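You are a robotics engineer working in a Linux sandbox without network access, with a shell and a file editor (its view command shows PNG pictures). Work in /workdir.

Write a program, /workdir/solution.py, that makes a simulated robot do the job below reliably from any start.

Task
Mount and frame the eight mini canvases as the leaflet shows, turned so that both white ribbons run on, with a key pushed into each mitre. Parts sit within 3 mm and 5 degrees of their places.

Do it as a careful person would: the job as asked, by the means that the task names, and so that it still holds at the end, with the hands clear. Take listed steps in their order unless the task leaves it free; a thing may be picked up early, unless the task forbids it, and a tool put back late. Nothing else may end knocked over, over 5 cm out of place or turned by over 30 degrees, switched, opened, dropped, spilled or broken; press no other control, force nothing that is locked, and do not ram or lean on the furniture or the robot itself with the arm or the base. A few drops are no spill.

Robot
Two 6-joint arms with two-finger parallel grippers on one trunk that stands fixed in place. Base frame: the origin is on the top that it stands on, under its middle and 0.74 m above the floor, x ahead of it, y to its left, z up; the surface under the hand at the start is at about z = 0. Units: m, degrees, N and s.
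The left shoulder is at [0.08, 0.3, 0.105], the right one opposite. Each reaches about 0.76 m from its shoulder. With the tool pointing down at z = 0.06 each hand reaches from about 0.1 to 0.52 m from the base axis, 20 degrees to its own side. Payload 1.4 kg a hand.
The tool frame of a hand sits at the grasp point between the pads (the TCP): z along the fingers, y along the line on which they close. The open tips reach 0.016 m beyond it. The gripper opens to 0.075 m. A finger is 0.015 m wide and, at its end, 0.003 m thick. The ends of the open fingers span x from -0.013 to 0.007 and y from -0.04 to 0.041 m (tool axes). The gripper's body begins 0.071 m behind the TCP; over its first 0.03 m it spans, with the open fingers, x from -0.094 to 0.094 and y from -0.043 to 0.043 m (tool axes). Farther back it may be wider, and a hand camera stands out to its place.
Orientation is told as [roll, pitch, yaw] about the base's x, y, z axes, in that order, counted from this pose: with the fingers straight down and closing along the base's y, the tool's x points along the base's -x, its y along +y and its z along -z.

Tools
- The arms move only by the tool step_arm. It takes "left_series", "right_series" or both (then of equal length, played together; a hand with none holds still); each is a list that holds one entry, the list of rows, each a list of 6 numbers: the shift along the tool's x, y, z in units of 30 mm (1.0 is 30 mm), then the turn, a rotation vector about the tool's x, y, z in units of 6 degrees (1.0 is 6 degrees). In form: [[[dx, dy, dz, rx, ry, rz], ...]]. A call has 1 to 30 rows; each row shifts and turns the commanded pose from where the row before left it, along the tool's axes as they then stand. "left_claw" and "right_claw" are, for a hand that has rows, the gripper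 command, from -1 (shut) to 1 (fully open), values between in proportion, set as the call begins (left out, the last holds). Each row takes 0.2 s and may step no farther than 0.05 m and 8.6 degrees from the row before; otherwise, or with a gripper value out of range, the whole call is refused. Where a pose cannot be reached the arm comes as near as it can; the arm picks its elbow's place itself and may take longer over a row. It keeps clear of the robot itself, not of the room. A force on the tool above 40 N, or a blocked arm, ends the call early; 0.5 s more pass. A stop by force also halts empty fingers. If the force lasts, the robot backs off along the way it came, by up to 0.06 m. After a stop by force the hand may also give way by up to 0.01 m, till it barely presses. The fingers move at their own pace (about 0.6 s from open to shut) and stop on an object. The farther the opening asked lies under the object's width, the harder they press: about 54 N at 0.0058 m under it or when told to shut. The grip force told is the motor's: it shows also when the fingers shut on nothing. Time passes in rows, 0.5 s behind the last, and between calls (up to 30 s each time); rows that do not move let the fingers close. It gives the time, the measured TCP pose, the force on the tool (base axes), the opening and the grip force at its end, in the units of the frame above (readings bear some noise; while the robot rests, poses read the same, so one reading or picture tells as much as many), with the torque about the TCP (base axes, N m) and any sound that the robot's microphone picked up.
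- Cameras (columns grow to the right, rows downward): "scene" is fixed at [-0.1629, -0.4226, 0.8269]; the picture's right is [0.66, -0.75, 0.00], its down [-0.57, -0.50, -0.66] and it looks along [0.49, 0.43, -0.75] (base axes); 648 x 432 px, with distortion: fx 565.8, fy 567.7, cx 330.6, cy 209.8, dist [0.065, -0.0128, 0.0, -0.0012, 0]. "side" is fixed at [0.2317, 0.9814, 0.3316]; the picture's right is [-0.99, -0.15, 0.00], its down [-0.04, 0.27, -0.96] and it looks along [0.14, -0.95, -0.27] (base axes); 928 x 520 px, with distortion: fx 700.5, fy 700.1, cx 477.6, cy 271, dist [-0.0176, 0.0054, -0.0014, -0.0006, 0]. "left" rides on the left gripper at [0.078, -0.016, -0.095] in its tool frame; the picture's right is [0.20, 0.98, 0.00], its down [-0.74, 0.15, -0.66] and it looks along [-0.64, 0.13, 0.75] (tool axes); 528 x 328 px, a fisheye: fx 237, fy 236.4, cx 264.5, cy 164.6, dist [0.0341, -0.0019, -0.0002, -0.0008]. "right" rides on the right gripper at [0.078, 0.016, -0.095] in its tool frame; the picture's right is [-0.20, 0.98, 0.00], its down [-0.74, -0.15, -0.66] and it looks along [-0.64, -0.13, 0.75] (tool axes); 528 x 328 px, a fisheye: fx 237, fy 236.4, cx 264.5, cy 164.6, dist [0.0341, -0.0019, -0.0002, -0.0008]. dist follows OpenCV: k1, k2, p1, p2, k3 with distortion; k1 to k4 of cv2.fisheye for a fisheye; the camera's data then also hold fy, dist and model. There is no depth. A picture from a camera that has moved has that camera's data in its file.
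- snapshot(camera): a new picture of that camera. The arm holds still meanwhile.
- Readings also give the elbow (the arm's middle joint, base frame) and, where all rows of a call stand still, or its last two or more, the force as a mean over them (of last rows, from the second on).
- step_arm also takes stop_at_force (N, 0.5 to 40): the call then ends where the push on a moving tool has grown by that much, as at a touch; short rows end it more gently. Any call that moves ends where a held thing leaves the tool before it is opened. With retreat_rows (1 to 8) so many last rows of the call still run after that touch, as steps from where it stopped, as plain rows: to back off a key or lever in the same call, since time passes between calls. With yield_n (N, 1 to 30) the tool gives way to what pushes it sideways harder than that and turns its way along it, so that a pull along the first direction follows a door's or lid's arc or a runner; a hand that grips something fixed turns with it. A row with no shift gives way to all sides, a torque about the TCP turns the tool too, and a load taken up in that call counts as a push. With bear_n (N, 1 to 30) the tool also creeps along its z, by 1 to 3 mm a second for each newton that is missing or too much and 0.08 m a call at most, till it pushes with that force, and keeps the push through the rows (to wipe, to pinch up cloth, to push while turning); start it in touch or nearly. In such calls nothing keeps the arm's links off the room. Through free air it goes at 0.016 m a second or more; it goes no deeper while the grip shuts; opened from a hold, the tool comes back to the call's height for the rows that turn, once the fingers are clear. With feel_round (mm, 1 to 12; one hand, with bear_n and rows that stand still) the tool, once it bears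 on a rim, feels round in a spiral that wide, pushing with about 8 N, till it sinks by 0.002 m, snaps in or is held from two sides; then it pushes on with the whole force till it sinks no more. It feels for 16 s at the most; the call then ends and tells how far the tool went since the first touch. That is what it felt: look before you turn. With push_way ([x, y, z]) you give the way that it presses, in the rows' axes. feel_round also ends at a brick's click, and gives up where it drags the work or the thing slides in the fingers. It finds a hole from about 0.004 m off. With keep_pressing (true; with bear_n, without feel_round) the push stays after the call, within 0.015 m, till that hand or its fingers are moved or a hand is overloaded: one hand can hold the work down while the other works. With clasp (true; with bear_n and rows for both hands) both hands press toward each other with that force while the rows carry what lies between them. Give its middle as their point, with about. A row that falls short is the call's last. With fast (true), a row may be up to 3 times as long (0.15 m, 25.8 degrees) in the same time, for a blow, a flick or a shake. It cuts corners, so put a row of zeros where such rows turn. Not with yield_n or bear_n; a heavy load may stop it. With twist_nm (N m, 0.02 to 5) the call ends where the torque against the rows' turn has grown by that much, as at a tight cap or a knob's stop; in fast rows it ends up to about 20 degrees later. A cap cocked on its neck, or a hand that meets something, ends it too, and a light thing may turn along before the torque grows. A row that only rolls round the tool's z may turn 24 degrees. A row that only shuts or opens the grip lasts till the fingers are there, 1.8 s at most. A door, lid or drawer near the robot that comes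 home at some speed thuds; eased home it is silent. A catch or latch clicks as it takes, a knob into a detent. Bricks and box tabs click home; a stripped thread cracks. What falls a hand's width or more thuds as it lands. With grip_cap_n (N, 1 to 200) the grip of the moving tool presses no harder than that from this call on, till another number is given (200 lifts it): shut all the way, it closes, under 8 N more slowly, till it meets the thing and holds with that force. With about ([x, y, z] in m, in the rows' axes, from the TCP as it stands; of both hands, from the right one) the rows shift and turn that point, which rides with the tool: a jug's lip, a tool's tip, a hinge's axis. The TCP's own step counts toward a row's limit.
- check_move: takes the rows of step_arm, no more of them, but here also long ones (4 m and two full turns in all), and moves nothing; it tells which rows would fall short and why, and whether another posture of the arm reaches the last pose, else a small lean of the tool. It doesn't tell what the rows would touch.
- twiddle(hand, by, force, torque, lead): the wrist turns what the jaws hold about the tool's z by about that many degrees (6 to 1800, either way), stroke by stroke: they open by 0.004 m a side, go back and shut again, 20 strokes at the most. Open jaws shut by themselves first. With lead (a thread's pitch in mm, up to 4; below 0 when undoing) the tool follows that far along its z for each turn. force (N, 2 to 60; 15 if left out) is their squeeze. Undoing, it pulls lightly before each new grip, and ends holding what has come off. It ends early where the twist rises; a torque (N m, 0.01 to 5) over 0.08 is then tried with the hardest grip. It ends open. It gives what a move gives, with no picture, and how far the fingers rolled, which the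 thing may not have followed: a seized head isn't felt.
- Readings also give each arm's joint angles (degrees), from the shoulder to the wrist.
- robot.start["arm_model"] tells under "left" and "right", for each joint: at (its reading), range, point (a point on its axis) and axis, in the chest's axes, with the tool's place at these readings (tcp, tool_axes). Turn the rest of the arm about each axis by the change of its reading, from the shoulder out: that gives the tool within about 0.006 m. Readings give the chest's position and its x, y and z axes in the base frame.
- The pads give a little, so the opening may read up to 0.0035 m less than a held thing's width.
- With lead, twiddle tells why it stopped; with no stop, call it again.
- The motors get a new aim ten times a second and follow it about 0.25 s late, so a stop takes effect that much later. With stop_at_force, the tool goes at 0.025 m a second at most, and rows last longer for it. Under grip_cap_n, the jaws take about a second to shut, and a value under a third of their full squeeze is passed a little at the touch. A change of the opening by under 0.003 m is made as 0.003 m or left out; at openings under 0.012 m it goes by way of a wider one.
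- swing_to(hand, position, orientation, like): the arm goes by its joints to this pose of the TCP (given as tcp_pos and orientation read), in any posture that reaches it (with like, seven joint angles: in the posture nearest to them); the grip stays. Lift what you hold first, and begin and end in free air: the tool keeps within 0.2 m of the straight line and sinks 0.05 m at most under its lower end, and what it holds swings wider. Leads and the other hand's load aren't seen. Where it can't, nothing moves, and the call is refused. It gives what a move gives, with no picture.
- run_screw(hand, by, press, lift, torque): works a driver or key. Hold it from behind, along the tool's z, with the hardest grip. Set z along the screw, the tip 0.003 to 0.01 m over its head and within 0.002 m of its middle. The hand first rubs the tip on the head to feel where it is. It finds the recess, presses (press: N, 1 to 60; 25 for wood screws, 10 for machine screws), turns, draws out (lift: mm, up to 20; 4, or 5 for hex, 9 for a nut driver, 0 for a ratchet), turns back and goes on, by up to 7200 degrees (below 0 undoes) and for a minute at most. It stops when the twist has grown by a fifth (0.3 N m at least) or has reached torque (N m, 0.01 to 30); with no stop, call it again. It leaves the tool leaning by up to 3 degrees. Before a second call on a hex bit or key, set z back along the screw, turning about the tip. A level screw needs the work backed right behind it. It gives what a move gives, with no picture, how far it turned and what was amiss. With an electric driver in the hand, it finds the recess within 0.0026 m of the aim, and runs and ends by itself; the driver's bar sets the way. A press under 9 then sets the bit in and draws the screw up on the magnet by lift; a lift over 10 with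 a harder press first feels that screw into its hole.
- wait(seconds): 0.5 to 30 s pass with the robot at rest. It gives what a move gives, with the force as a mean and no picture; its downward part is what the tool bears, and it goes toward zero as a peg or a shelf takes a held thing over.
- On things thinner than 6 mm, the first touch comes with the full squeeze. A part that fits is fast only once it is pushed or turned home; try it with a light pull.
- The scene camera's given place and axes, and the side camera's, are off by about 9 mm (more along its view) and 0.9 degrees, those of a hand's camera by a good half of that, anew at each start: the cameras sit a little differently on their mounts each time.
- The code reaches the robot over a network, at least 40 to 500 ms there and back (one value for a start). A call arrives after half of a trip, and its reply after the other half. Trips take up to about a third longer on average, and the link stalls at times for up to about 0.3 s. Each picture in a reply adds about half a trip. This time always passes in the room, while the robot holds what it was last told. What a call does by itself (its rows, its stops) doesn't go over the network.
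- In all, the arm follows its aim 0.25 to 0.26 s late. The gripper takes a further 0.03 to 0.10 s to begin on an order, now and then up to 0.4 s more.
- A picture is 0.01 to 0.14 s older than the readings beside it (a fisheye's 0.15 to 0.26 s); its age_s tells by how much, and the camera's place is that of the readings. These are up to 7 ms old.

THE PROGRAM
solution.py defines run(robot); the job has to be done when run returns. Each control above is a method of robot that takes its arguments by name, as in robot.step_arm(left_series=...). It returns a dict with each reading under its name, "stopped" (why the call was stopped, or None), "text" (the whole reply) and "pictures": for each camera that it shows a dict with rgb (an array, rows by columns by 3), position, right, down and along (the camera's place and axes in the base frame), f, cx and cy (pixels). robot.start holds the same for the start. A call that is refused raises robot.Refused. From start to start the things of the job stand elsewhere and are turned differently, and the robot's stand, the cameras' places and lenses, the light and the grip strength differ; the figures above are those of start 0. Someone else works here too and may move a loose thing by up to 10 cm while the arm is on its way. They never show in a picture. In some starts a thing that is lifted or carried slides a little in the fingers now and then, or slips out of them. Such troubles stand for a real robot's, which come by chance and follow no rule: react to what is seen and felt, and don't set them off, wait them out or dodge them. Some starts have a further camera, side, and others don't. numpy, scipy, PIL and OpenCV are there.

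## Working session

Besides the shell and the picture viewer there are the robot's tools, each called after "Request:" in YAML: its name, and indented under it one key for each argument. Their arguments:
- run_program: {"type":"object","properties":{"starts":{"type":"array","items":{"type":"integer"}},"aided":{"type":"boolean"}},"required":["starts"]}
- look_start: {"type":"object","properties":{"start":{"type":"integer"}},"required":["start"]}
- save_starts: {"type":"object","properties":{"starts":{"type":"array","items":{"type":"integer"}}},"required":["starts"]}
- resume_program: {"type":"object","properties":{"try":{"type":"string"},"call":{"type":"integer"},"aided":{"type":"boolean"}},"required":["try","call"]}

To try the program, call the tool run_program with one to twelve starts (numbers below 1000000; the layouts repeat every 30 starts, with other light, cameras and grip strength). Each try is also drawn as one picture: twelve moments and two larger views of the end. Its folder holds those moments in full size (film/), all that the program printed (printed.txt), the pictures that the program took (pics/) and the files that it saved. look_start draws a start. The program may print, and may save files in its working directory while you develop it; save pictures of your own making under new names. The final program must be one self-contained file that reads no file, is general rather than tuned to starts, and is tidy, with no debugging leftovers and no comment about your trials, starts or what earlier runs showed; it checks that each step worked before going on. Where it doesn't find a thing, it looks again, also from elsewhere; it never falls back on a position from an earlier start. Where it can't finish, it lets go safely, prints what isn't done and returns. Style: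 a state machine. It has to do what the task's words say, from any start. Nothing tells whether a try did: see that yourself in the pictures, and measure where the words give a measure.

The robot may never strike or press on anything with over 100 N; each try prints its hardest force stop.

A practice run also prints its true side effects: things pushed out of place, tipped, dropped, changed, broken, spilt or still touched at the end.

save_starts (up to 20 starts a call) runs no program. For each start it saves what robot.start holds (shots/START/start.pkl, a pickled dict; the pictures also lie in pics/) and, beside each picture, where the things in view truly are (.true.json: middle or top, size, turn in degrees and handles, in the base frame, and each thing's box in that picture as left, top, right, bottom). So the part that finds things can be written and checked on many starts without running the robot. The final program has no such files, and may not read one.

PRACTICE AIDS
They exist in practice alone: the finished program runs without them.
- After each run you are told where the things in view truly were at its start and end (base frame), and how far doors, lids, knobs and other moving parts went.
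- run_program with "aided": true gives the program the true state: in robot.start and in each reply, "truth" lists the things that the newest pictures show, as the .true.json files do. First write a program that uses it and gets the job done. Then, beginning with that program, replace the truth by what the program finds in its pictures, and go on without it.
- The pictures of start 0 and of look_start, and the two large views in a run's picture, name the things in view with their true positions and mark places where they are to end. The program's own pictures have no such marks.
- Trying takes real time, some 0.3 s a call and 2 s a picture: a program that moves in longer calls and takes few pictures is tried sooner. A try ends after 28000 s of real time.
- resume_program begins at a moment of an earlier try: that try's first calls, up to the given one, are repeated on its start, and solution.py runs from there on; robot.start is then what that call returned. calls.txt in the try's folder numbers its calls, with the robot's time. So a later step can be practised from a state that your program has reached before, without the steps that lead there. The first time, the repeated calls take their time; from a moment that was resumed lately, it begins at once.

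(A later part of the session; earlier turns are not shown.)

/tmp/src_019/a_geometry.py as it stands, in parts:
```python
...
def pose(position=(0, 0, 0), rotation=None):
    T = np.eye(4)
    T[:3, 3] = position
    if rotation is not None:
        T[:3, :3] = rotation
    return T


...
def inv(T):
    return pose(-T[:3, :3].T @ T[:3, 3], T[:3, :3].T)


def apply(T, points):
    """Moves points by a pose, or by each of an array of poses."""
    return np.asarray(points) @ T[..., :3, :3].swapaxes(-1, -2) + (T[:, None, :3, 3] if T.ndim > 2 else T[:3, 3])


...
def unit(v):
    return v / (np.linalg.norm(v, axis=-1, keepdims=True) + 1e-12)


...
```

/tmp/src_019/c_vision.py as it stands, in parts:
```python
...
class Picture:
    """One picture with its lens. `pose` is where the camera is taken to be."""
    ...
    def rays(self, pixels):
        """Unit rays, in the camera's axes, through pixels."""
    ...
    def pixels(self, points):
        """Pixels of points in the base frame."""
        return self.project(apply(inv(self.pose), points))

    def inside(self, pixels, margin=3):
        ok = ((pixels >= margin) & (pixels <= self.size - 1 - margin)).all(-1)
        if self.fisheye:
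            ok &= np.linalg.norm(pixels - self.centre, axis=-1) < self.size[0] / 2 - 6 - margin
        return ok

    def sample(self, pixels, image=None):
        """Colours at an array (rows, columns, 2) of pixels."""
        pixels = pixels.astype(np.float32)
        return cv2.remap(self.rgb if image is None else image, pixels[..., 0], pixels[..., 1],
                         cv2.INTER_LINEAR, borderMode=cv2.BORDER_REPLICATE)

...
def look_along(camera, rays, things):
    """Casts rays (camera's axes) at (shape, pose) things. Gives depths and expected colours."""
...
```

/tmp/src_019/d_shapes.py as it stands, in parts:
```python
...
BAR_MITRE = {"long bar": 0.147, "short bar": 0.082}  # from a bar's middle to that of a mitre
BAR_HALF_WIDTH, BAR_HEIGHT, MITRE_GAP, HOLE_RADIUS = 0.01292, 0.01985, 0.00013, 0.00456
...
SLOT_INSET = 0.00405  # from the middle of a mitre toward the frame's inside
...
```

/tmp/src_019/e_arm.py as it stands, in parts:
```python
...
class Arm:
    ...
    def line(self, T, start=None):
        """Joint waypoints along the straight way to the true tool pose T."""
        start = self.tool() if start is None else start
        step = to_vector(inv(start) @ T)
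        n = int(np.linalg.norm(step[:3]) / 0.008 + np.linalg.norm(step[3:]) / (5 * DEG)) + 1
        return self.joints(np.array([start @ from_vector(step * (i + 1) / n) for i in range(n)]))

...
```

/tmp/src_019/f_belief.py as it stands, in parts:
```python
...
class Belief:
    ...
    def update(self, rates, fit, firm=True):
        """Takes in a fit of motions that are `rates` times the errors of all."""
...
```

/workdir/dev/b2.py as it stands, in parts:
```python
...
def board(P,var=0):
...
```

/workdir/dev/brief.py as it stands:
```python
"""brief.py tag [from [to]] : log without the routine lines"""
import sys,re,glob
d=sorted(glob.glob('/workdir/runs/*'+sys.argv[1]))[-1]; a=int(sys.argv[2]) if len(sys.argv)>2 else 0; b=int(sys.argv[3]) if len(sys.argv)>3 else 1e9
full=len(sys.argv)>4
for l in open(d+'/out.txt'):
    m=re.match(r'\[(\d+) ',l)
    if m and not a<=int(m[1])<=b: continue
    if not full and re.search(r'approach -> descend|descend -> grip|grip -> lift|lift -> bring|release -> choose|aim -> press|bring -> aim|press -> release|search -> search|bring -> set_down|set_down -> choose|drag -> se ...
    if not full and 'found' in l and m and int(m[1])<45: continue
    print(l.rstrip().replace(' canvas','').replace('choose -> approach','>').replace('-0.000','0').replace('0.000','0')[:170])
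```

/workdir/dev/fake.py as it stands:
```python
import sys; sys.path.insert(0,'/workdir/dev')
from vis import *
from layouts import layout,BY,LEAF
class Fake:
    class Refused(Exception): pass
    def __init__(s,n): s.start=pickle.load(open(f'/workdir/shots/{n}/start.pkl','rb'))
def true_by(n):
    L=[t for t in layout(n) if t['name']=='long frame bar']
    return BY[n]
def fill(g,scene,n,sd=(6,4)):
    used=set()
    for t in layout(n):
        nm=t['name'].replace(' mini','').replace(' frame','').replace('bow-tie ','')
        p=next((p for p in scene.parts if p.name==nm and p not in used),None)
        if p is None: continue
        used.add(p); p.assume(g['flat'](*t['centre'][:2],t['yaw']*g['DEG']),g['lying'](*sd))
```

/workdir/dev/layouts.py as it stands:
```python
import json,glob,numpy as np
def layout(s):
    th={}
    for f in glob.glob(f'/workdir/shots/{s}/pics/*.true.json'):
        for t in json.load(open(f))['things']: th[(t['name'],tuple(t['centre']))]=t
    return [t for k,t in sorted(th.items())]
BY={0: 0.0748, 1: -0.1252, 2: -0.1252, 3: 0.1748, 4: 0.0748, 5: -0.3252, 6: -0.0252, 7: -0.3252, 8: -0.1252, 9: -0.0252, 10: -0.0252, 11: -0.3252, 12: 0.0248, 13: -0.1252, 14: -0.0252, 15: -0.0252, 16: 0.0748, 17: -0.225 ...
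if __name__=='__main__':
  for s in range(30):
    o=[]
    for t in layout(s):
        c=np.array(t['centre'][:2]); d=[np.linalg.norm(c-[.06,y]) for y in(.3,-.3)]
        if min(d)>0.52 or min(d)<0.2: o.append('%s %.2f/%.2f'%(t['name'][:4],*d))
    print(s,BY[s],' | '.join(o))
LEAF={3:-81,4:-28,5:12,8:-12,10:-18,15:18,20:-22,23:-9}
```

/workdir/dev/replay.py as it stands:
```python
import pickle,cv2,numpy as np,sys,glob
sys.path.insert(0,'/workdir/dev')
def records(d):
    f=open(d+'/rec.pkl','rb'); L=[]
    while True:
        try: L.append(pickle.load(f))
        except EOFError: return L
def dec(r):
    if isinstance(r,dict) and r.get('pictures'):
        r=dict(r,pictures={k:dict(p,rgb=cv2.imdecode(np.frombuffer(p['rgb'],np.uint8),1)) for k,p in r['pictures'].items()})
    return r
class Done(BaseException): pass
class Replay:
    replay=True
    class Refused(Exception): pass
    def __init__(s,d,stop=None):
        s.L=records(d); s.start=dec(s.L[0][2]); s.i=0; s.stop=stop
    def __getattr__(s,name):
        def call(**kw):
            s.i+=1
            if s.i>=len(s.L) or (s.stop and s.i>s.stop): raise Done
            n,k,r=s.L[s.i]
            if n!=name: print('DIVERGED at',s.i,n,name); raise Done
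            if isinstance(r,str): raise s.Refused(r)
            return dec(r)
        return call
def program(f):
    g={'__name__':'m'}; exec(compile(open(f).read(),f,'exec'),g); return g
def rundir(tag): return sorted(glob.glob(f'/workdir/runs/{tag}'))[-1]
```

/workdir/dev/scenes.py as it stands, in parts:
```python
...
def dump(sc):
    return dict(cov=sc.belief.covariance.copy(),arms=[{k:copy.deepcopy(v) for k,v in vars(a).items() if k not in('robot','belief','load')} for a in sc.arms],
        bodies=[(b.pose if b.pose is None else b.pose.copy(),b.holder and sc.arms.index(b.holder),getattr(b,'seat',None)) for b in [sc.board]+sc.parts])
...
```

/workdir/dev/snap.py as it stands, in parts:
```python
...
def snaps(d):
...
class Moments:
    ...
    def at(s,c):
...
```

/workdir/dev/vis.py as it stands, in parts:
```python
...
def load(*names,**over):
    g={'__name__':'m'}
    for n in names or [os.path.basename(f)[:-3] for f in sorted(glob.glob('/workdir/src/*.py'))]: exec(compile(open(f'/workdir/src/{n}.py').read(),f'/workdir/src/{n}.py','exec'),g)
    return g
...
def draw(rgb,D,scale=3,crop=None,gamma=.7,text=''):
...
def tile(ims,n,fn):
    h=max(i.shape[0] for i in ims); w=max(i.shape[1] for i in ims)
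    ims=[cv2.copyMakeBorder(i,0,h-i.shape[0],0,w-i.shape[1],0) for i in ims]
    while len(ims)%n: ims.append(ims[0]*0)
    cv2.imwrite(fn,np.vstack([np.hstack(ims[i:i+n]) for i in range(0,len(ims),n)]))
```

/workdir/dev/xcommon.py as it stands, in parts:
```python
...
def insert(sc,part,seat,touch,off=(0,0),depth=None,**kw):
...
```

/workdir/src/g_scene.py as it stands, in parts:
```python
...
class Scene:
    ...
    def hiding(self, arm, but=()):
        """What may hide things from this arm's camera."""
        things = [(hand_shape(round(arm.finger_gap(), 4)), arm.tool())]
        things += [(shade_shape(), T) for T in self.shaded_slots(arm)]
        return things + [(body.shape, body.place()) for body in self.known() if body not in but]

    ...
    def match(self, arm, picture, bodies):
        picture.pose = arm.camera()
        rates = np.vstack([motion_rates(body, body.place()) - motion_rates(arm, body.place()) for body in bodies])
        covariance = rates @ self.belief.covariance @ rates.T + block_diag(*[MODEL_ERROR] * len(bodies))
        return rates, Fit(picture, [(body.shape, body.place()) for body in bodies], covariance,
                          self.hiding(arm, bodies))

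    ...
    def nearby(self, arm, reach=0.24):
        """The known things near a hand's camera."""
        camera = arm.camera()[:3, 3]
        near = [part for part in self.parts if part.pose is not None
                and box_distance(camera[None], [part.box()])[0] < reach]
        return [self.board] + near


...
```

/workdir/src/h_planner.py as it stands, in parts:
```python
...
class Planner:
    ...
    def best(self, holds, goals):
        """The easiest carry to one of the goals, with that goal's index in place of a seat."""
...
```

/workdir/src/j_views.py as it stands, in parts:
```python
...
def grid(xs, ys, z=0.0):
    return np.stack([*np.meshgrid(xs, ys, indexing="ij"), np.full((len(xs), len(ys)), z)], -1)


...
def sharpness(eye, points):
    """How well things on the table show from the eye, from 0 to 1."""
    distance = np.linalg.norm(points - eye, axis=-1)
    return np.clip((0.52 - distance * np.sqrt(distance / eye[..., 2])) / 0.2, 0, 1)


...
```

View /workdir/start0/pics/000_scene.png

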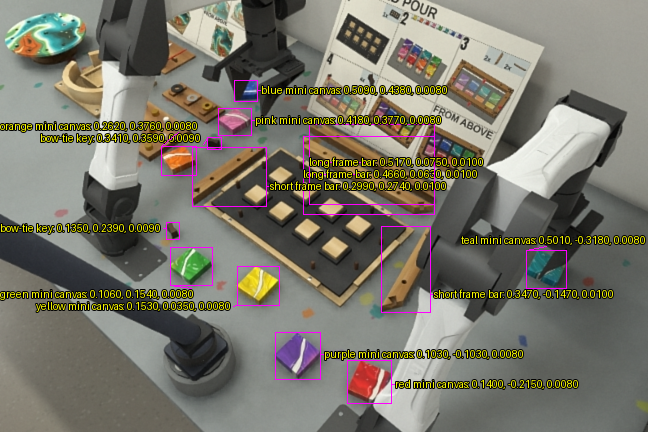

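View /workdir/start0/pics/000_side.png

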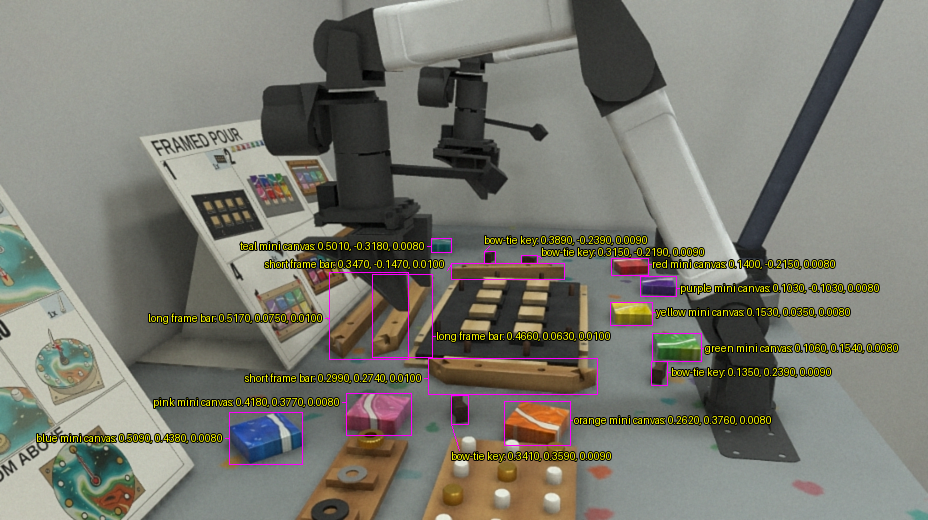

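```bash
cd /workdir/dev && export OMP_NUM_THREADS=1 OPENBLAS_NUM_THREADS=1; python brief.py 019_start61 200 620 | grep -v "^\[[0-9]* [0-9]*s\] *found" | head -70; python brief.py 019_start73 200 460 | head -50
```

```text
[211 344s] > teal (0.623 -0.473 -0.001 y-137 t0) right cost 1.50 pitch 36 STAGE (0.342 -0.482 0 y-137 t0) sb0
[220 362s]    MOVED teal held [   3.85    0.19   21.82  109.34 -108.26  -31.80]
[236 380s] choose -> inspect
[238 384s] inspect -> choose pu0.7/0.3 bl0.5/0.9 te0.6/0.3 gr0.6/0.2 pi0.5/0.4 re0.6/0.4 or0.5/0.5 ye0.4/0.4
[238 384s] > short bar (0.276 -0.356 0 y-167 t0) right cost 0.00 pitch 0 seat (0.319 -0.271 0.014 y180 t0) sb0
[261 412s] > short bar (0.234 0.099 0 y-8 t0) left cost 0.03 pitch 0 seat (0.321 0.024 0.014 y-0 t0) sb0
[281 438s] choose -> inspect
[284 446s] inspect -> choose pu0.6/0.3 bl0.7/0.7 te0.8/0.2 gr0.7/0.2 pi0.3/0.3 re0.8/0.4 or0.6/0.4 ye0.5/0.4 sh0.6/0.2 sh0.6/0.1
[284 446s] > long bar (0.469 -0.116 0 y-90 t1) right cost 0.10 pitch 0 seat (0.238 -0.123 0.014 y90 t0) sb0
[309 482s]    MOVED long bar (0.237 -0.125 0.017 y89 t2)
[309 482s] > long bar (0.517 -0.125 0 y90 t0) right cost 0.79 pitch 20 seat (0.238 -0.123 0.014 y90 t0) sb0
[320 498s] !! bring Interrupted stopped in row 5 (right hand): the held thing left the tool; the commanded pose is now the measured one
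[320 498s]    LOST long bar True
[320 498s] recover -> search
[322 502s] > long bar (0.508 -0.124 0.001 y-100 t0) right cost 0.45 pitch 10 seat (0.403 -0.124 0.014 y-90 t0) sb1
[353 540s] > long bar (0.238 -0.123 0.014 y90 t1) right cost 0.81 pitch 0 seat (0.238 -0.123 0.014 y90 t0) sb2
[360 549s] lift -> press
[365 555s] choose -> inspect
[367 558s]    MOVED yellow (0.284 -0.222 0.020 y-91 t7)
[367 558s] inspect -> choose pu0.5/0.1 bl0.5/0.5 te0.5/0.2 gr0.5/0.3 pi0.1/0.2 re0.9/0.3 or0.5/0.5 sh0.4/0.1 sh0.6/0.1 lo0.5/0.1 lo0.9/0.2
[367 558s] > yellow (0.284 -0.222 0.020 y-90 t7) right cost 0.71 pitch 0 seat (0.287 -0.221 0.022 y-90 t0) sb2
[375 573s] lift -> press
[380 578s] choose -> inspect
[382 582s] inspect -> choose pu0.5/0.1 bl0.5/0.5 te0.6/0.2 gr0.5/0.2 pi0.1/0.2 re0.8/0.3 or0.4/0.5 ye0.3/0.3 sh0.3/0.3 sh0.6/0.1 lo0.3/0.1 lo0.6/0.5
[382 582s] > key (0.252 0.189 0 y161 t0) left cost 0.02 pitch 0 seat (0.242 0.022 0.028 y-135 t0) sb0
[388 598s] descend -> search [ -9.81  -5.64 -47.22   1.18  -0.61   0.92]
[388 598s] > key (0.397 0.110 0 y82 t0) left cost 0.04 pitch 0 seat (0.242 0.021 0.028 y45 t0) sb0
[398 613s] descend -> search [  8.64  -5.66 -42.85   0.75   2.01  -0.09]
[398 613s] > key (0.481 -0.445 0 y-74 t0) right cost 0.17 pitch 10 seat (0.398 -0.268 0.028 y-135 t0) sb0
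[409 631s] descend -> search [-11.07  -1.34 -50.34   0.22  -0.77  -0.48]
[409 631s] > key (0.253 0.189 0 y162 t0) left cost 0.06 pitch 0 seat (0.242 0.022 0.028 y45 t0) sb1
[412 640s]    LOST key False
[412 640s] approach -> search
[432 691s] > key (0.397 0.110 0.001 y81 t0) left cost 0.08 pitch 0 seat (0.242 0.022 0.028 y45 t0) sb1
[442 705s] descend -> search [  3.02  -6.07 -47.31   0.71   0.76   0.15]
[442 705s] > key (0.481 -0.444 0 y-75 t0) right cost 0.31 pitch 10 seat (0.398 -0.268 0.028 y-135 t0) sb1
[464 735s] press -> aim [-2.81  2.49 20.90  1.21 -0.13  0.60] m1 n0 [ 1.6  0.3 -1.7]
[476 746s] press -> aim [-0.13  1.34 18.80  0.19 -0.21 -0.25] m2 n0 [ 1.2  0.4 -1.8]
[493 762s] press -> bring [-1.05  2.10 45.20  0.71 -0.10  0.17] m3 n0 [ 1.2  0.4 -2.5]
[505 773s] press -> aim [-1.96  0.92 18.44  0.67  0.28  0.07] m4 n0 [ 0.9 -0.1 -2.3]
[515 782s] press -> aim [-4.40  4.72 22.40  0.65  0.51  0.09] m5 n0 [ 0.4  0.5 -0.1]
[526 793s] press -> bring [-4.42  2.47 45.29  0.47  0.72 -0.32] m6 n0 [ 0.1  0.  -2.5]
[532 805s] > key (0.396 0.110 0.001 y82 t0) left cost 0.21 pitch 0 seat (0.242 0.022 0.028 y45 t0) sb2
[543 824s] descend -> search [  7.63  -4.79 -44.60   0.46   1.48   0.36]
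[543 824s] > key (0.160 -0.124 0 y-39 t0) right cost 0.27 pitch 10 seat (0.240 -0.267 0.028 y-45 t0) sb3
[569 858s] > key (0.397 0.110 0.001 y82 t0) left cost 0.61 pitch 10 seat (0.242 0.021 0.028 y45 t0) sb3
[580 876s] descend -> search [ -3.85  -3.94 -45.03   0.47   1.03   0.04]
[580 876s] > key (0.396 0.110 0.001 y81 t0) left cost 0.40 pitch 10 seat (0.242 0.021 0.028 y45 t0) sb4
[590 888s] descend -> search [ -2.74  -4.07 -44.91   0.40   1.05   0.33]
[590 888s] > key (0.396 0.110 0.001 y82 t1) left cost 0.32 pitch 0 seat (0.242 0.021 0.028 y45 t0) sb5
[600 900s] descend -> search [  6.28  -3.81 -44.43   0.41   1.51   0.41]
[600 900s] > key (0.396 0.110 0.001 y82 t1) left cost 0.40 pitch 10 seat (0.242 0.021 0.028 y45 t0) sb6
[610 912s] descend -> search [ -2.78  -3.82 -44.24   0.29   0.88   0.13]
[610 912s] > key (0.396 0.110 0.001 y82 t1) left cost 0.53 pitch 10 seat (0.242 0.022 0.028 y45 t0) sb7
[217 399s] > pink (0.512 0.193 -0.004 y136 t1) left cost 0.13 pitch 13 DRAG (0.477 0.173 -0.004 y136 t1) sb0
[225 421s]    LOST pink False
[226 421s]    found pink (0.510 0.192 0 y136 t0)
[226 421s] > pink (0.510 0.192 0 y136 t0) left cost 0.91 pitch 10 STAGE (0.165 -0.033 0 y85 t0) sb0
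[236 438s] descend -> search [ -7.07  -0.93 -46.78  -0.26  -0.04   0.20]
[236 438s] > pink (0.511 0.192 -0.001 y136 t0) left cost 1.04 pitch 10 STAGE (0.154 -0.036 0 y157 t0) sb1
[246 451s] descend -> search [ -8.79  -1.37 -47.32   0.21  -0.17   0.14]
[246 451s] > pink (0.511 0.192 -0.001 y136 t0) left cost 1.08 pitch 10 STAGE (0.136 -0.080 0 y-14 t0) sb2
[258 475s]    MOVED pink held [   2.27    0.00   26.90 -123.43 -123.66    8.07]
[258 475s] bring -> bring pink (0.135 -0.077 0.034 y-14 t2) left cost 0.90 pitch 10 STAGE (0.136 -0.080 0 y-14 t0) sb2
[264 488s] > pink (0.165 -0.032 0 y85 t0) right cost 0.09 pitch 0 seat (0.286 -0.025 0.022 y-91 t0) sb2
[289 531s] choose -> inspect
[291 534s]    MOVED orange (0.284 -0.158 0.020 y-91 t6)
[291 534s] inspect -> choose pu0.9/0.4 bl0.4/0.1 te0.9/0.3 gr0.8/0.4 pi0.9/0.4 re0.7/0.2 ye0.9/0.2
[291 534s] > orange (0.285 -0.157 0.020 y-91 t6) right cost 0.26 pitch 0 seat (0.284 -0.155 0.022 y-91 t0) sb2
[298 547s] lift -> press
[303 552s] choose -> inspect
[305 555s] inspect -> choose pu0.7/0.4 bl0.5/0.1 te0.7/0.2 gr0.7/0.3 pi0.4/0.4 re0.5/0.2 or0.6/0.1 ye0.7/0.2
[305 555s] > short bar (0.418 -0.352 0 y176 t0) right cost 0.02 pitch 0 seat (0.315 -0.271 0.014 y179 t0) sb0
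[330 588s] > short bar (0.311 0.082 0 y-1 t0) left cost 0.04 pitch 0 seat (0.320 0.024 0.014 y-1 t0) sb0
[350 618s] choose -> inspect
[352 621s] inspect -> choose pu0.6/0.2 bl0.3/0.0 te0.8/0.2 gr0.8/0.3 pi0.5/0.3 re0.6/0.2 or0.7/0.3 ye0.8/0.1 sh0.6/0.2 sh0.4/0.1
[352 621s] > long bar (0.457 -0.104 0 y-88 t1) right cost 0.09 pitch 0 seat (0.399 -0.125 0.014 y-91 t0) sb0
[378 661s] > long bar (0.512 -0.138 0 y88 t0) right cost 0.44 pitch 10 seat (0.234 -0.122 0.014 y89 t0) sb0
[391 680s] !! bring Interrupted stopped in row 8 (right hand): the held thing left the tool; the commanded pose is now the measured one
[391 680s]    LOST long bar True
[391 680s] recover -> search
[393 684s]    found long bar (0.477 -0.102 0 y-93 t0)
[393 684s] > long bar (0.477 -0.102 0 y-93 t0) right cost 0.52 pitch 10 seat (0.235 -0.122 0.014 y89 t0) sb1
[415 722s] press -> aim [ 0.35 -1.67 25.79 -0.37  0.59  0.03] m1 n0 [ 0.4 -0.2 -3. ]
[425 733s] press -> aim [-0.50 -2.15 26.15 -0.47  0.24 -0.08] m2 n0 [ 0.   0.8 -3.1]
[437 748s] choose -> inspect
[439 752s] inspect -> choose pu0.3/0.3 bl0.4/0.1 te0.5/0.2 gr0.4/0.1 pi0.3/0.3 re0.4/0.2 or0.6/0.3 ye0.6/0.1 sh0.4/0.2 sh0.7/0.2 lo0.5/0.1 lo0.9/1.2
[439 752s] > key (0.325 -0.456 0 y-105 t0) right cost 0.01 pitch 0 seat (0.235 -0.266 0.028 y-46 t0) sb0
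[458 782s] press -> aim [-0.56  0.51 17.33  0.28 -0.10  0.17] m1 n0 [ 0.2  0.3 -2.5]
```

```bash
cd /workdir/dev && export OMP_NUM_THREADS=1 OPENBLAS_NUM_THREADS=1; cat > slot.py <<'EOF'
from snap import *
from vis import *
g=load(); globals().update(g)
def stat(sc,arm,pic,bar,T):
    out=[]
    along, inward = unit(np.array([1.0, 1.0])), unit(np.array([-1.0, 1.0]))
    slot=np.array([BAR_MITRE[bar.kind],0])-SLOT_INSET*along
    inner=np.array([slot+a*inward+b*along for a in np.linspace(.004,.0095,4) for b in np.linspace(-.003,.003,4)])
    x=BAR_MITRE[bar.kind]
    ref=np.array([(x-a,b) for a in np.linspace(.023,.033,4) for b in np.linspace(-.008,.008,4)])
    for sign in (1,-1):
        P=apply(T,np.c_[np.vstack([inner,ref])*(sign,1),np.full(32,BAR_HEIGHT)])
        px=pic.pixels(P); eye=pic.pose[:3,3]; d=np.linalg.norm(P-eye,axis=1)
        depth,_=look_along(pic.pose,pic.rays(px),sc.hiding(arm,[bar]))
        if not(pic.inside(px).all() and (depth>d).all()): continue
        v=pic.sample(px[None])[0].sum(1); c=(eye-P[0])@T[:3,2]/d[0]
        out.append((d[0],c,np.mean(v[:16])/np.median(v[16:]),np.percentile(v[:16],25)/np.median(v[16:]),px[:16].mean(0)))
    return out
if __name__=='__main__':
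  R=[]
  for tag in sys.argv[1:]:
    M=Moments(g,tag)
    for c in sorted(M.S):
        sc,arm,pic,part,st=M.at(c)
        if st['stack'][0]!='take_in': continue
        for i,b in enumerate(sc.parts):
            if b.material=='bar' and b.pose is not None and not b.holder and b in sc.nearby(arm,.3) and not any(k.seat is not None for k in sc.parts[12:]):
                _,fit=sc.match(arm,pic,[b])
                if fit.shares[0]>.55:
                    for o in stat(sc,arm,pic,b,fit.pose()): R.append((tag,c,i,b.seat is not None,*o))
  pickle.dump(R,open('/tmp/slot_%s.pkl'%sys.argv[1],'wb'))
EOF
(python slot.py 019_start61 019_start62 019_start63 019_start65 & python slot.py 016_start0 016_start5 016_start9 016_start29 019_start78 019_start84; wait); python - <<'EOF'
import pickle,glob,numpy as np
R=sum((pickle.load(open(f,'rb')) for f in glob.glob('/tmp/slot_*.pkl')),[])
print(len(R))
for tag in sorted({r[0] for r in R}):
    for lo,hi in((0,.2),(.2,.27),(.27,.35),(.35,1)):
        v=np.array([r[4:8] for r in R if r[0]==tag and lo<=r[4]<hi and r[5]>.45 and not(tag=='019_start61' and r[1]>320)])
        if len(v): print(tag,lo,len(v),np.percentile(v[:,2],[0,10,50,90,100]).round(2),np.percentile(v[:,3],[50,90,100]).round(2))
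for r in R:
    if r[0]=='019_start61' and r[1]>320 and r[2]>=10: print(r[1:4],np.round(r[4:8],2))
EOF
```

```text
0
```

```bash
cd /workdir/dev && export OMP_NUM_THREADS=1 OPENBLAS_NUM_THREADS=1; python - <<'EOF'
import pickle
S=pickle.load(open('../runs/019_start61/snaps.pkl','rb'))
for c in list(S)[:30:4]: print(c,S[c]['stack'])
EOF
```

```text
6 ['find_board']
16 ['take_in', 'search']
26 ['take_in', 'search']
34 ['take_in', 'descend']
44 ['look', 'aim']
53 ['take_in', 'approach']
63 ['look', 'aim']
72 ['take_in', 'check_seats', 'release']
```

```bash
cd /workdir/dev && export OMP_NUM_THREADS=1 OPENBLAS_NUM_THREADS=1; sed -i "s/^if __name__=='__main__':/if sys.argv[0]=='slot.py':/" slot.py
(python slot.py 019_start61 019_start62 019_start63 019_start65 & python slot.py 016_start0 016_start5 016_start9 016_start29 019_start78 019_start84; wait); cat > /tmp/ss.py <<'EOF'
import pickle,glob,numpy as np
R=sum((pickle.load(open(f,'rb')) for f in glob.glob('/tmp/slot_*.pkl')),[])
print(len(R))
for tag in sorted({r[0] for r in R}):
    for lo,hi in((0,.2),(.2,.27),(.27,.35),(.35,1)):
        v=np.array([r[4:8] for r in R if r[0]==tag and lo<=r[4]<hi and r[5]>.45 and not(tag=='019_start61' and r[1]>320)])
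        if len(v): print(tag,lo,len(v),np.percentile(v[:,2],[0,10,50,90,100]).round(2),np.percentile(v[:,3],[50,90,100]).round(2))
for r in R:
    if r[0]=='019_start61' and r[1]>320 and r[2]>=10: print(r[1:4],np.round(r[4:8],2))
EOF
python /tmp/ss.py
```

```text
992
016_start0 0 13 [0.47 0.48 0.55 0.65 0.71] [0.43 0.52 0.54]
016_start0 0.2 31 [0.25 0.33 0.47 0.87 0.95] [0.42 0.72 0.85]
016_start0 0.27 30 [0.22 0.4  0.54 0.9  1.12] [0.46 0.88 1.12]
016_start0 0.35 3 [0.54 0.56 0.66 0.9  0.96] [0.61 0.87 0.93]
016_start29 0 6 [0.32 0.33 0.43 0.52 0.57] [0.4  0.49 0.54]
016_start29 0.2 19 [0.14 0.37 0.52 0.65 1.01] [0.48 0.57 0.94]
016_start29 0.27 14 [0.14 0.34 0.56 0.81 0.88] [0.44 0.64 0.8 ]
016_start29 0.35 2 [0.69 0.71 0.82 0.92 0.95] [0.77 0.91 0.94]
016_start5 0 19 [0.37 0.45 0.55 0.75 0.93] [0.46 0.61 0.65]
016_start5 0.2 19 [0.22 0.33 0.5  0.68 0.69] [0.44 0.53 0.57]
016_start5 0.27 20 [0.3  0.34 0.54 0.75 0.99] [0.47 0.71 0.98]
016_start5 0.35 1 [0.7 0.7 0.7 0.7 0.7] [0.59 0.59 0.59]
016_start9 0 16 [0.19 0.39 0.54 0.73 0.8 ] [0.45 0.55 0.6 ]
016_start9 0.2 19 [0.26 0.31 0.45 0.58 0.99] [0.32 0.54 1.  ]
016_start9 0.27 19 [0.16 0.26 0.51 0.82 0.9 ] [0.42 0.78 0.86]
016_start9 0.35 1 [0.62 0.62 0.62 0.62 0.62] [0.5 0.5 0.5]
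019_start61 0 10 [0.24 0.27 0.48 0.64 0.83] [0.47 0.55 0.65]
019_start61 0.2 14 [0.32 0.33 0.5  0.7  0.93] [0.43 0.58 0.92]
019_start61 0.27 7 [0.36 0.38 0.54 0.73 0.92] [0.42 0.64 0.82]
019_start62 0 29 [0.23 0.35 0.54 1.07 1.16] [0.47 0.61 0.84]
019_start62 0.2 17 [0.3  0.36 0.47 0.73 0.75] [0.4  0.59 0.69]
019_start62 0.27 23 [0.23 0.3  0.56 0.72 0.9 ] [0.43 0.65 0.87]
019_start62 0.35 1 [0.76 0.76 0.76 0.76 0.76] [0.72 0.72 0.72]
019_start63 0 43 [0.17 0.28 0.55 0.69 1.89] [0.33 0.63 1.35]
019_start63 0.2 14 [0.23 0.29 0.44 0.79 0.99] [0.39 0.7  0.98]
019_start63 0.27 17 [0.22 0.26 0.47 0.72 1.03] [0.4  0.64 0.83]
019_start63 0.35 2 [0.57 0.59 0.68 0.77 0.79] [0.6  0.69 0.72]
019_start65 0 10 [0.57 0.58 0.63 0.73 0.86] [0.52 0.53 0.54]
019_start65 0.2 20 [0.2  0.35 0.46 0.65 0.77] [0.39 0.53 0.61]
019_start65 0.27 20 [0.29 0.34 0.57 0.89 1.16] [0.5  0.73 1.12]
019_start65 0.35 1 [0.68 0.68 0.68 0.68 0.68] [0.55 0.55 0.55]
019_start78 0 2 [0.51 0.52 0.53 0.55 0.55] [0.5  0.51 0.52]
019_start78 0.2 12 [0.22 0.24 0.43 0.48 0.76] [0.31 0.45 0.73]
019_start78 0.27 15 [0.28 0.32 0.58 0.82 0.91] [0.54 0.79 0.88]
019_start78 0.35 2 [0.77 0.77 0.79 0.81 0.81] [0.72 0.79 0.81]
019_start84 0 6 [0.23 0.23 0.51 0.66 0.68] [0.26 0.32 0.36]
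019_start84 0.2 22 [0.21 0.25 0.39 0.6  1.08] [0.26 0.55 1.05]
019_start84 0.27 22 [0.23 0.25 0.53 0.79 0.99] [0.41 0.79 0.99]
019_start84 0.35 6 [0.31 0.38 0.63 0.82 0.87] [0.51 0.78 0.87]
(324, 10, False) [0.3  0.41 1.06 1.05]
(326, 10, False) [0.27 0.26 1.06 1.05]
(328, 10, False) [0.27 0.28 1.06 1.05]
(330, 10, False) [0.27 0.26 1.07 1.06]
(353, 10, True) [0.28 0.38 1.09 1.08]
(353, 11, False) [0.32 0.33 0.53 0.49]
(355, 10, True) [0.34 0.41 1.09 1.09]
(355, 11, False) [0.29 0.47 0.39 0.33]
(365, 10, True) [0.33 0.38 1.07 1.07]
(365, 11, True) [0.28 0.45 0.39 0.32]
(367, 11, True) [0.32 0.8  0.27 0.22]
(370, 10, True) [0.21 0.67 0.98 0.96]
(374, 10, True) [0.19 0.5  0.89 0.86]
(380, 10, True) [0.21 0.64 0.94 0.92]
(382, 10, True) [0.3  0.91 0.95 0.94]
(382, 10, True) [0.32 0.84 1.01 1.  ]
(382, 11, True) [0.31 0.86 0.3  0.25]
(385, 10, True) [0.32 0.44 1.04 1.03]
(390, 10, True) [0.19 0.76 1.03 1.02]
(392, 10, True) [0.15 0.59 1.01 1.01]
(394, 10, True) [0.15 0.6  1.01 1.01]
(396, 10, True) [0.15 0.58 1.01 1.  ]
(417, 11, True) [0.23 0.94 0.49 0.41]
(425, 11, True) [0.25 0.92 0.24 0.2 ]
(428, 11, True) [0.27 0.82 0.39 0.34]
(432, 11, True) [0.21 0.98 0.49 0.43]
(434, 10, True) [0.18 0.75 1.03 1.02]
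(436, 10, True) [0.15 0.57 1.01 1.  ]
(438, 10, True) [0.15 0.59 1.   0.99]
(440, 10, True) [0.15 0.59 1.   1.  ]
(532, 11, True) [0.2  0.58 0.41 0.34]
(535, 10, True) [0.19 0.75 1.02 1.02]
(537, 10, True) [0.15 0.58 1.01 1.  ]
(539, 10, True) [0.15 0.6  1.01 1.01]
(541, 10, True) [0.15 0.59 1.01 1.  ]
(546, 11, True) [0.21 0.66 0.46 0.43]
(548, 10, True) [0.32 0.28 1.03 1.01]
(548, 11, True) [0.18 0.49 0.48 0.42]
```

```bash
cd /workdir/dev && export OMP_NUM_THREADS=1 OPENBLAS_NUM_THREADS=1; cat > /tmp/ss.py <<'EOF'
import sys; sys.path.insert(0,'/workdir/dev')
from snap import *
from vis import *
R=sum((pickle.load(open(f,'rb')) for f in glob.glob('/tmp/slot_*.pkl')),[])
R=[r for r in R if not(r[0]=='019_start61' and r[1]>320) and not(r[0]=='019_start63' and r[1]>230)]
for lo,hi in((.45,.55),(.55,.65),(.65,.75),(.75,.85),(.85,1)):
    v=np.array([r[4:8] for r in R if lo<=r[5]<hi and r[4]<.32]); print(lo,len(v),np.percentile(v[:,3],[50,90,97,100]).round(2))
B=sorted([r for r in R if r[7]>.68 and r[5]>.6 and r[4]<.32],key=lambda r:r[0]); ims=[];L={}
for r in B[:40]:
    if r[0] not in L: L={r[0]:records(rundir(r[0]))}
    rgb=list(dec(L[r[0]][r[1]][2])['pictures'].values())[0]['rgb']; x,y=r[8]
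    ims.append(draw(rgb,[(np.array([r[8]]),[0])],3,(x-25,y-25,x+25,y+25),text='%.2f %.2f %.2f'%(r[4],r[5],r[7])))
tile(ims,8,'/workdir/v/a.png')
EOF
python /tmp/ss.py
```

```text
0.45 113 [0.45 0.78 0.98 1.12]
0.55 86 [0.37 0.72 0.93 1.  ]
0.65 76 [0.43 0.57 0.64 0.84]
0.75 66 [0.41 0.54 0.59 0.67]
0.85 110 [0.41 0.55 0.6  0.64]
```

View /workdir/v/a.png

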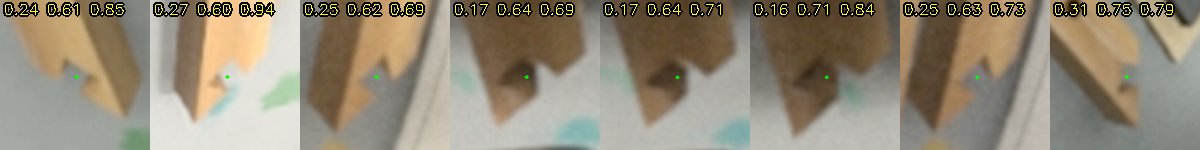

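```bash
cd /workdir/dev && export OMP_NUM_THREADS=1 OPENBLAS_NUM_THREADS=1; cat > /tmp/top.py <<'EOF'
import sys; sys.path.insert(0,'/workdir/dev')
from fake import *
g=load(); globals().update(g)
ims=[]
for s in (1,5,7,9,11,13,17,18,22,26,28,29):
    pic=Picture(Fake(s).start['pictures']['scene'])
    P=grid(np.arange(.75,-.05,-.003),BY[s]+np.arange(.8,-.65,-.003),.005)
    px=pic.pixels(P); im=pic.sample(px)*pic.inside(px)[...,None]
    im=np.ascontiguousarray(im.astype(np.uint8)[...,::-1]); c=int((.8-.41)/.003); cv2.line(im,(c,0),(c,300),(0,0,255),1); cv2.putText(im,str(s),(440,20),0,.6,(0,255,255),2); ims.append(im)
tile(ims,3,'/workdir/v/a.png')
EOF
python /tmp/top.py
```

```text
(no output)
```

View /workdir/v/a.png

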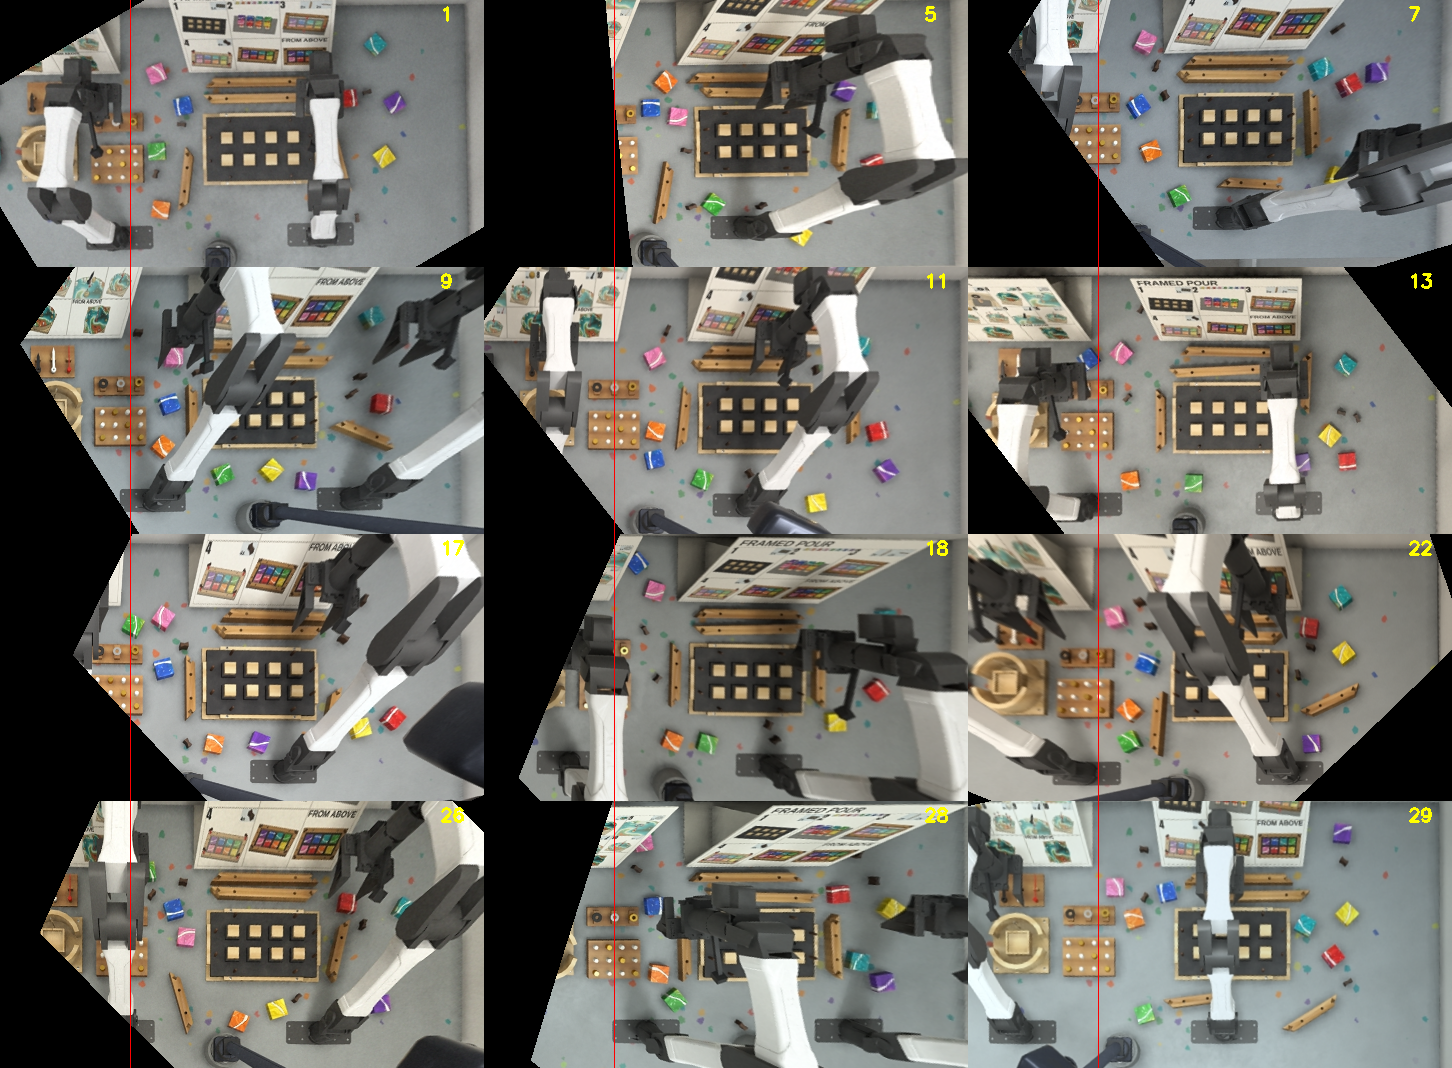

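```bash
cd /workdir/dev && export OMP_NUM_THREADS=1 OPENBLAS_NUM_THREADS=1; cat > /tmp/top.py <<'EOF'
import sys; sys.path.insert(0,'/workdir/dev')
from snap import *
from vis import *
g=load(); globals().update(g)
ims=[]
for tag in ('019_start61','019_start62','019_start65','019_start78','016_start9','016_start13'):
    M=Moments(g,tag); best=[]
    for c in sorted(M.S)[3:120]:
        sc,arm,pic,part,st=M.at(c)
        if st['stack'][0]!='take_in': continue
        P=apply(sc.board.pose,[(0,.45,0),(.1,.36,0),(-.12,.36,0)]); px=pic.pixels(P)
        if pic.inside(px,5).all(): best.append((-sharpness(pic.pose[:3,3],P).min()+(st['stack'][1]!='search'),c))
    for _,c in sorted(best)[:1]:
        sc,arm,pic,part,st=M.at(c)
        P=grid(np.arange(.25,-.2,-.001),np.arange(.72,.28,-.001),.012); px=pic.pixels(apply(sc.board.pose,P))
        im=np.ascontiguousarray((pic.sample(px)*pic.inside(px)[...,None]).astype(np.uint8)[...,::-1])
        for y in (.35,.4,.5,.6): k=int((.72-y)*1000); cv2.line(im,(k,0),(k,450),(0,0,255),1)
        for x in (.1,0,-.1): k=int((.25-x)*1000); cv2.line(im,(0,k),(450,k),(0,0,255),1)
        cv2.putText(im,tag+' '+np.array2string(apply(inv(sc.board.pose),pic.pose[:3,3]),precision=2),(3,20),0,.5,(0,255,255),1); ims.append(im)
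tile(ims,3,'/workdir/v/a.png')
EOF
python /tmp/top.py
```

```text
(no output)
```

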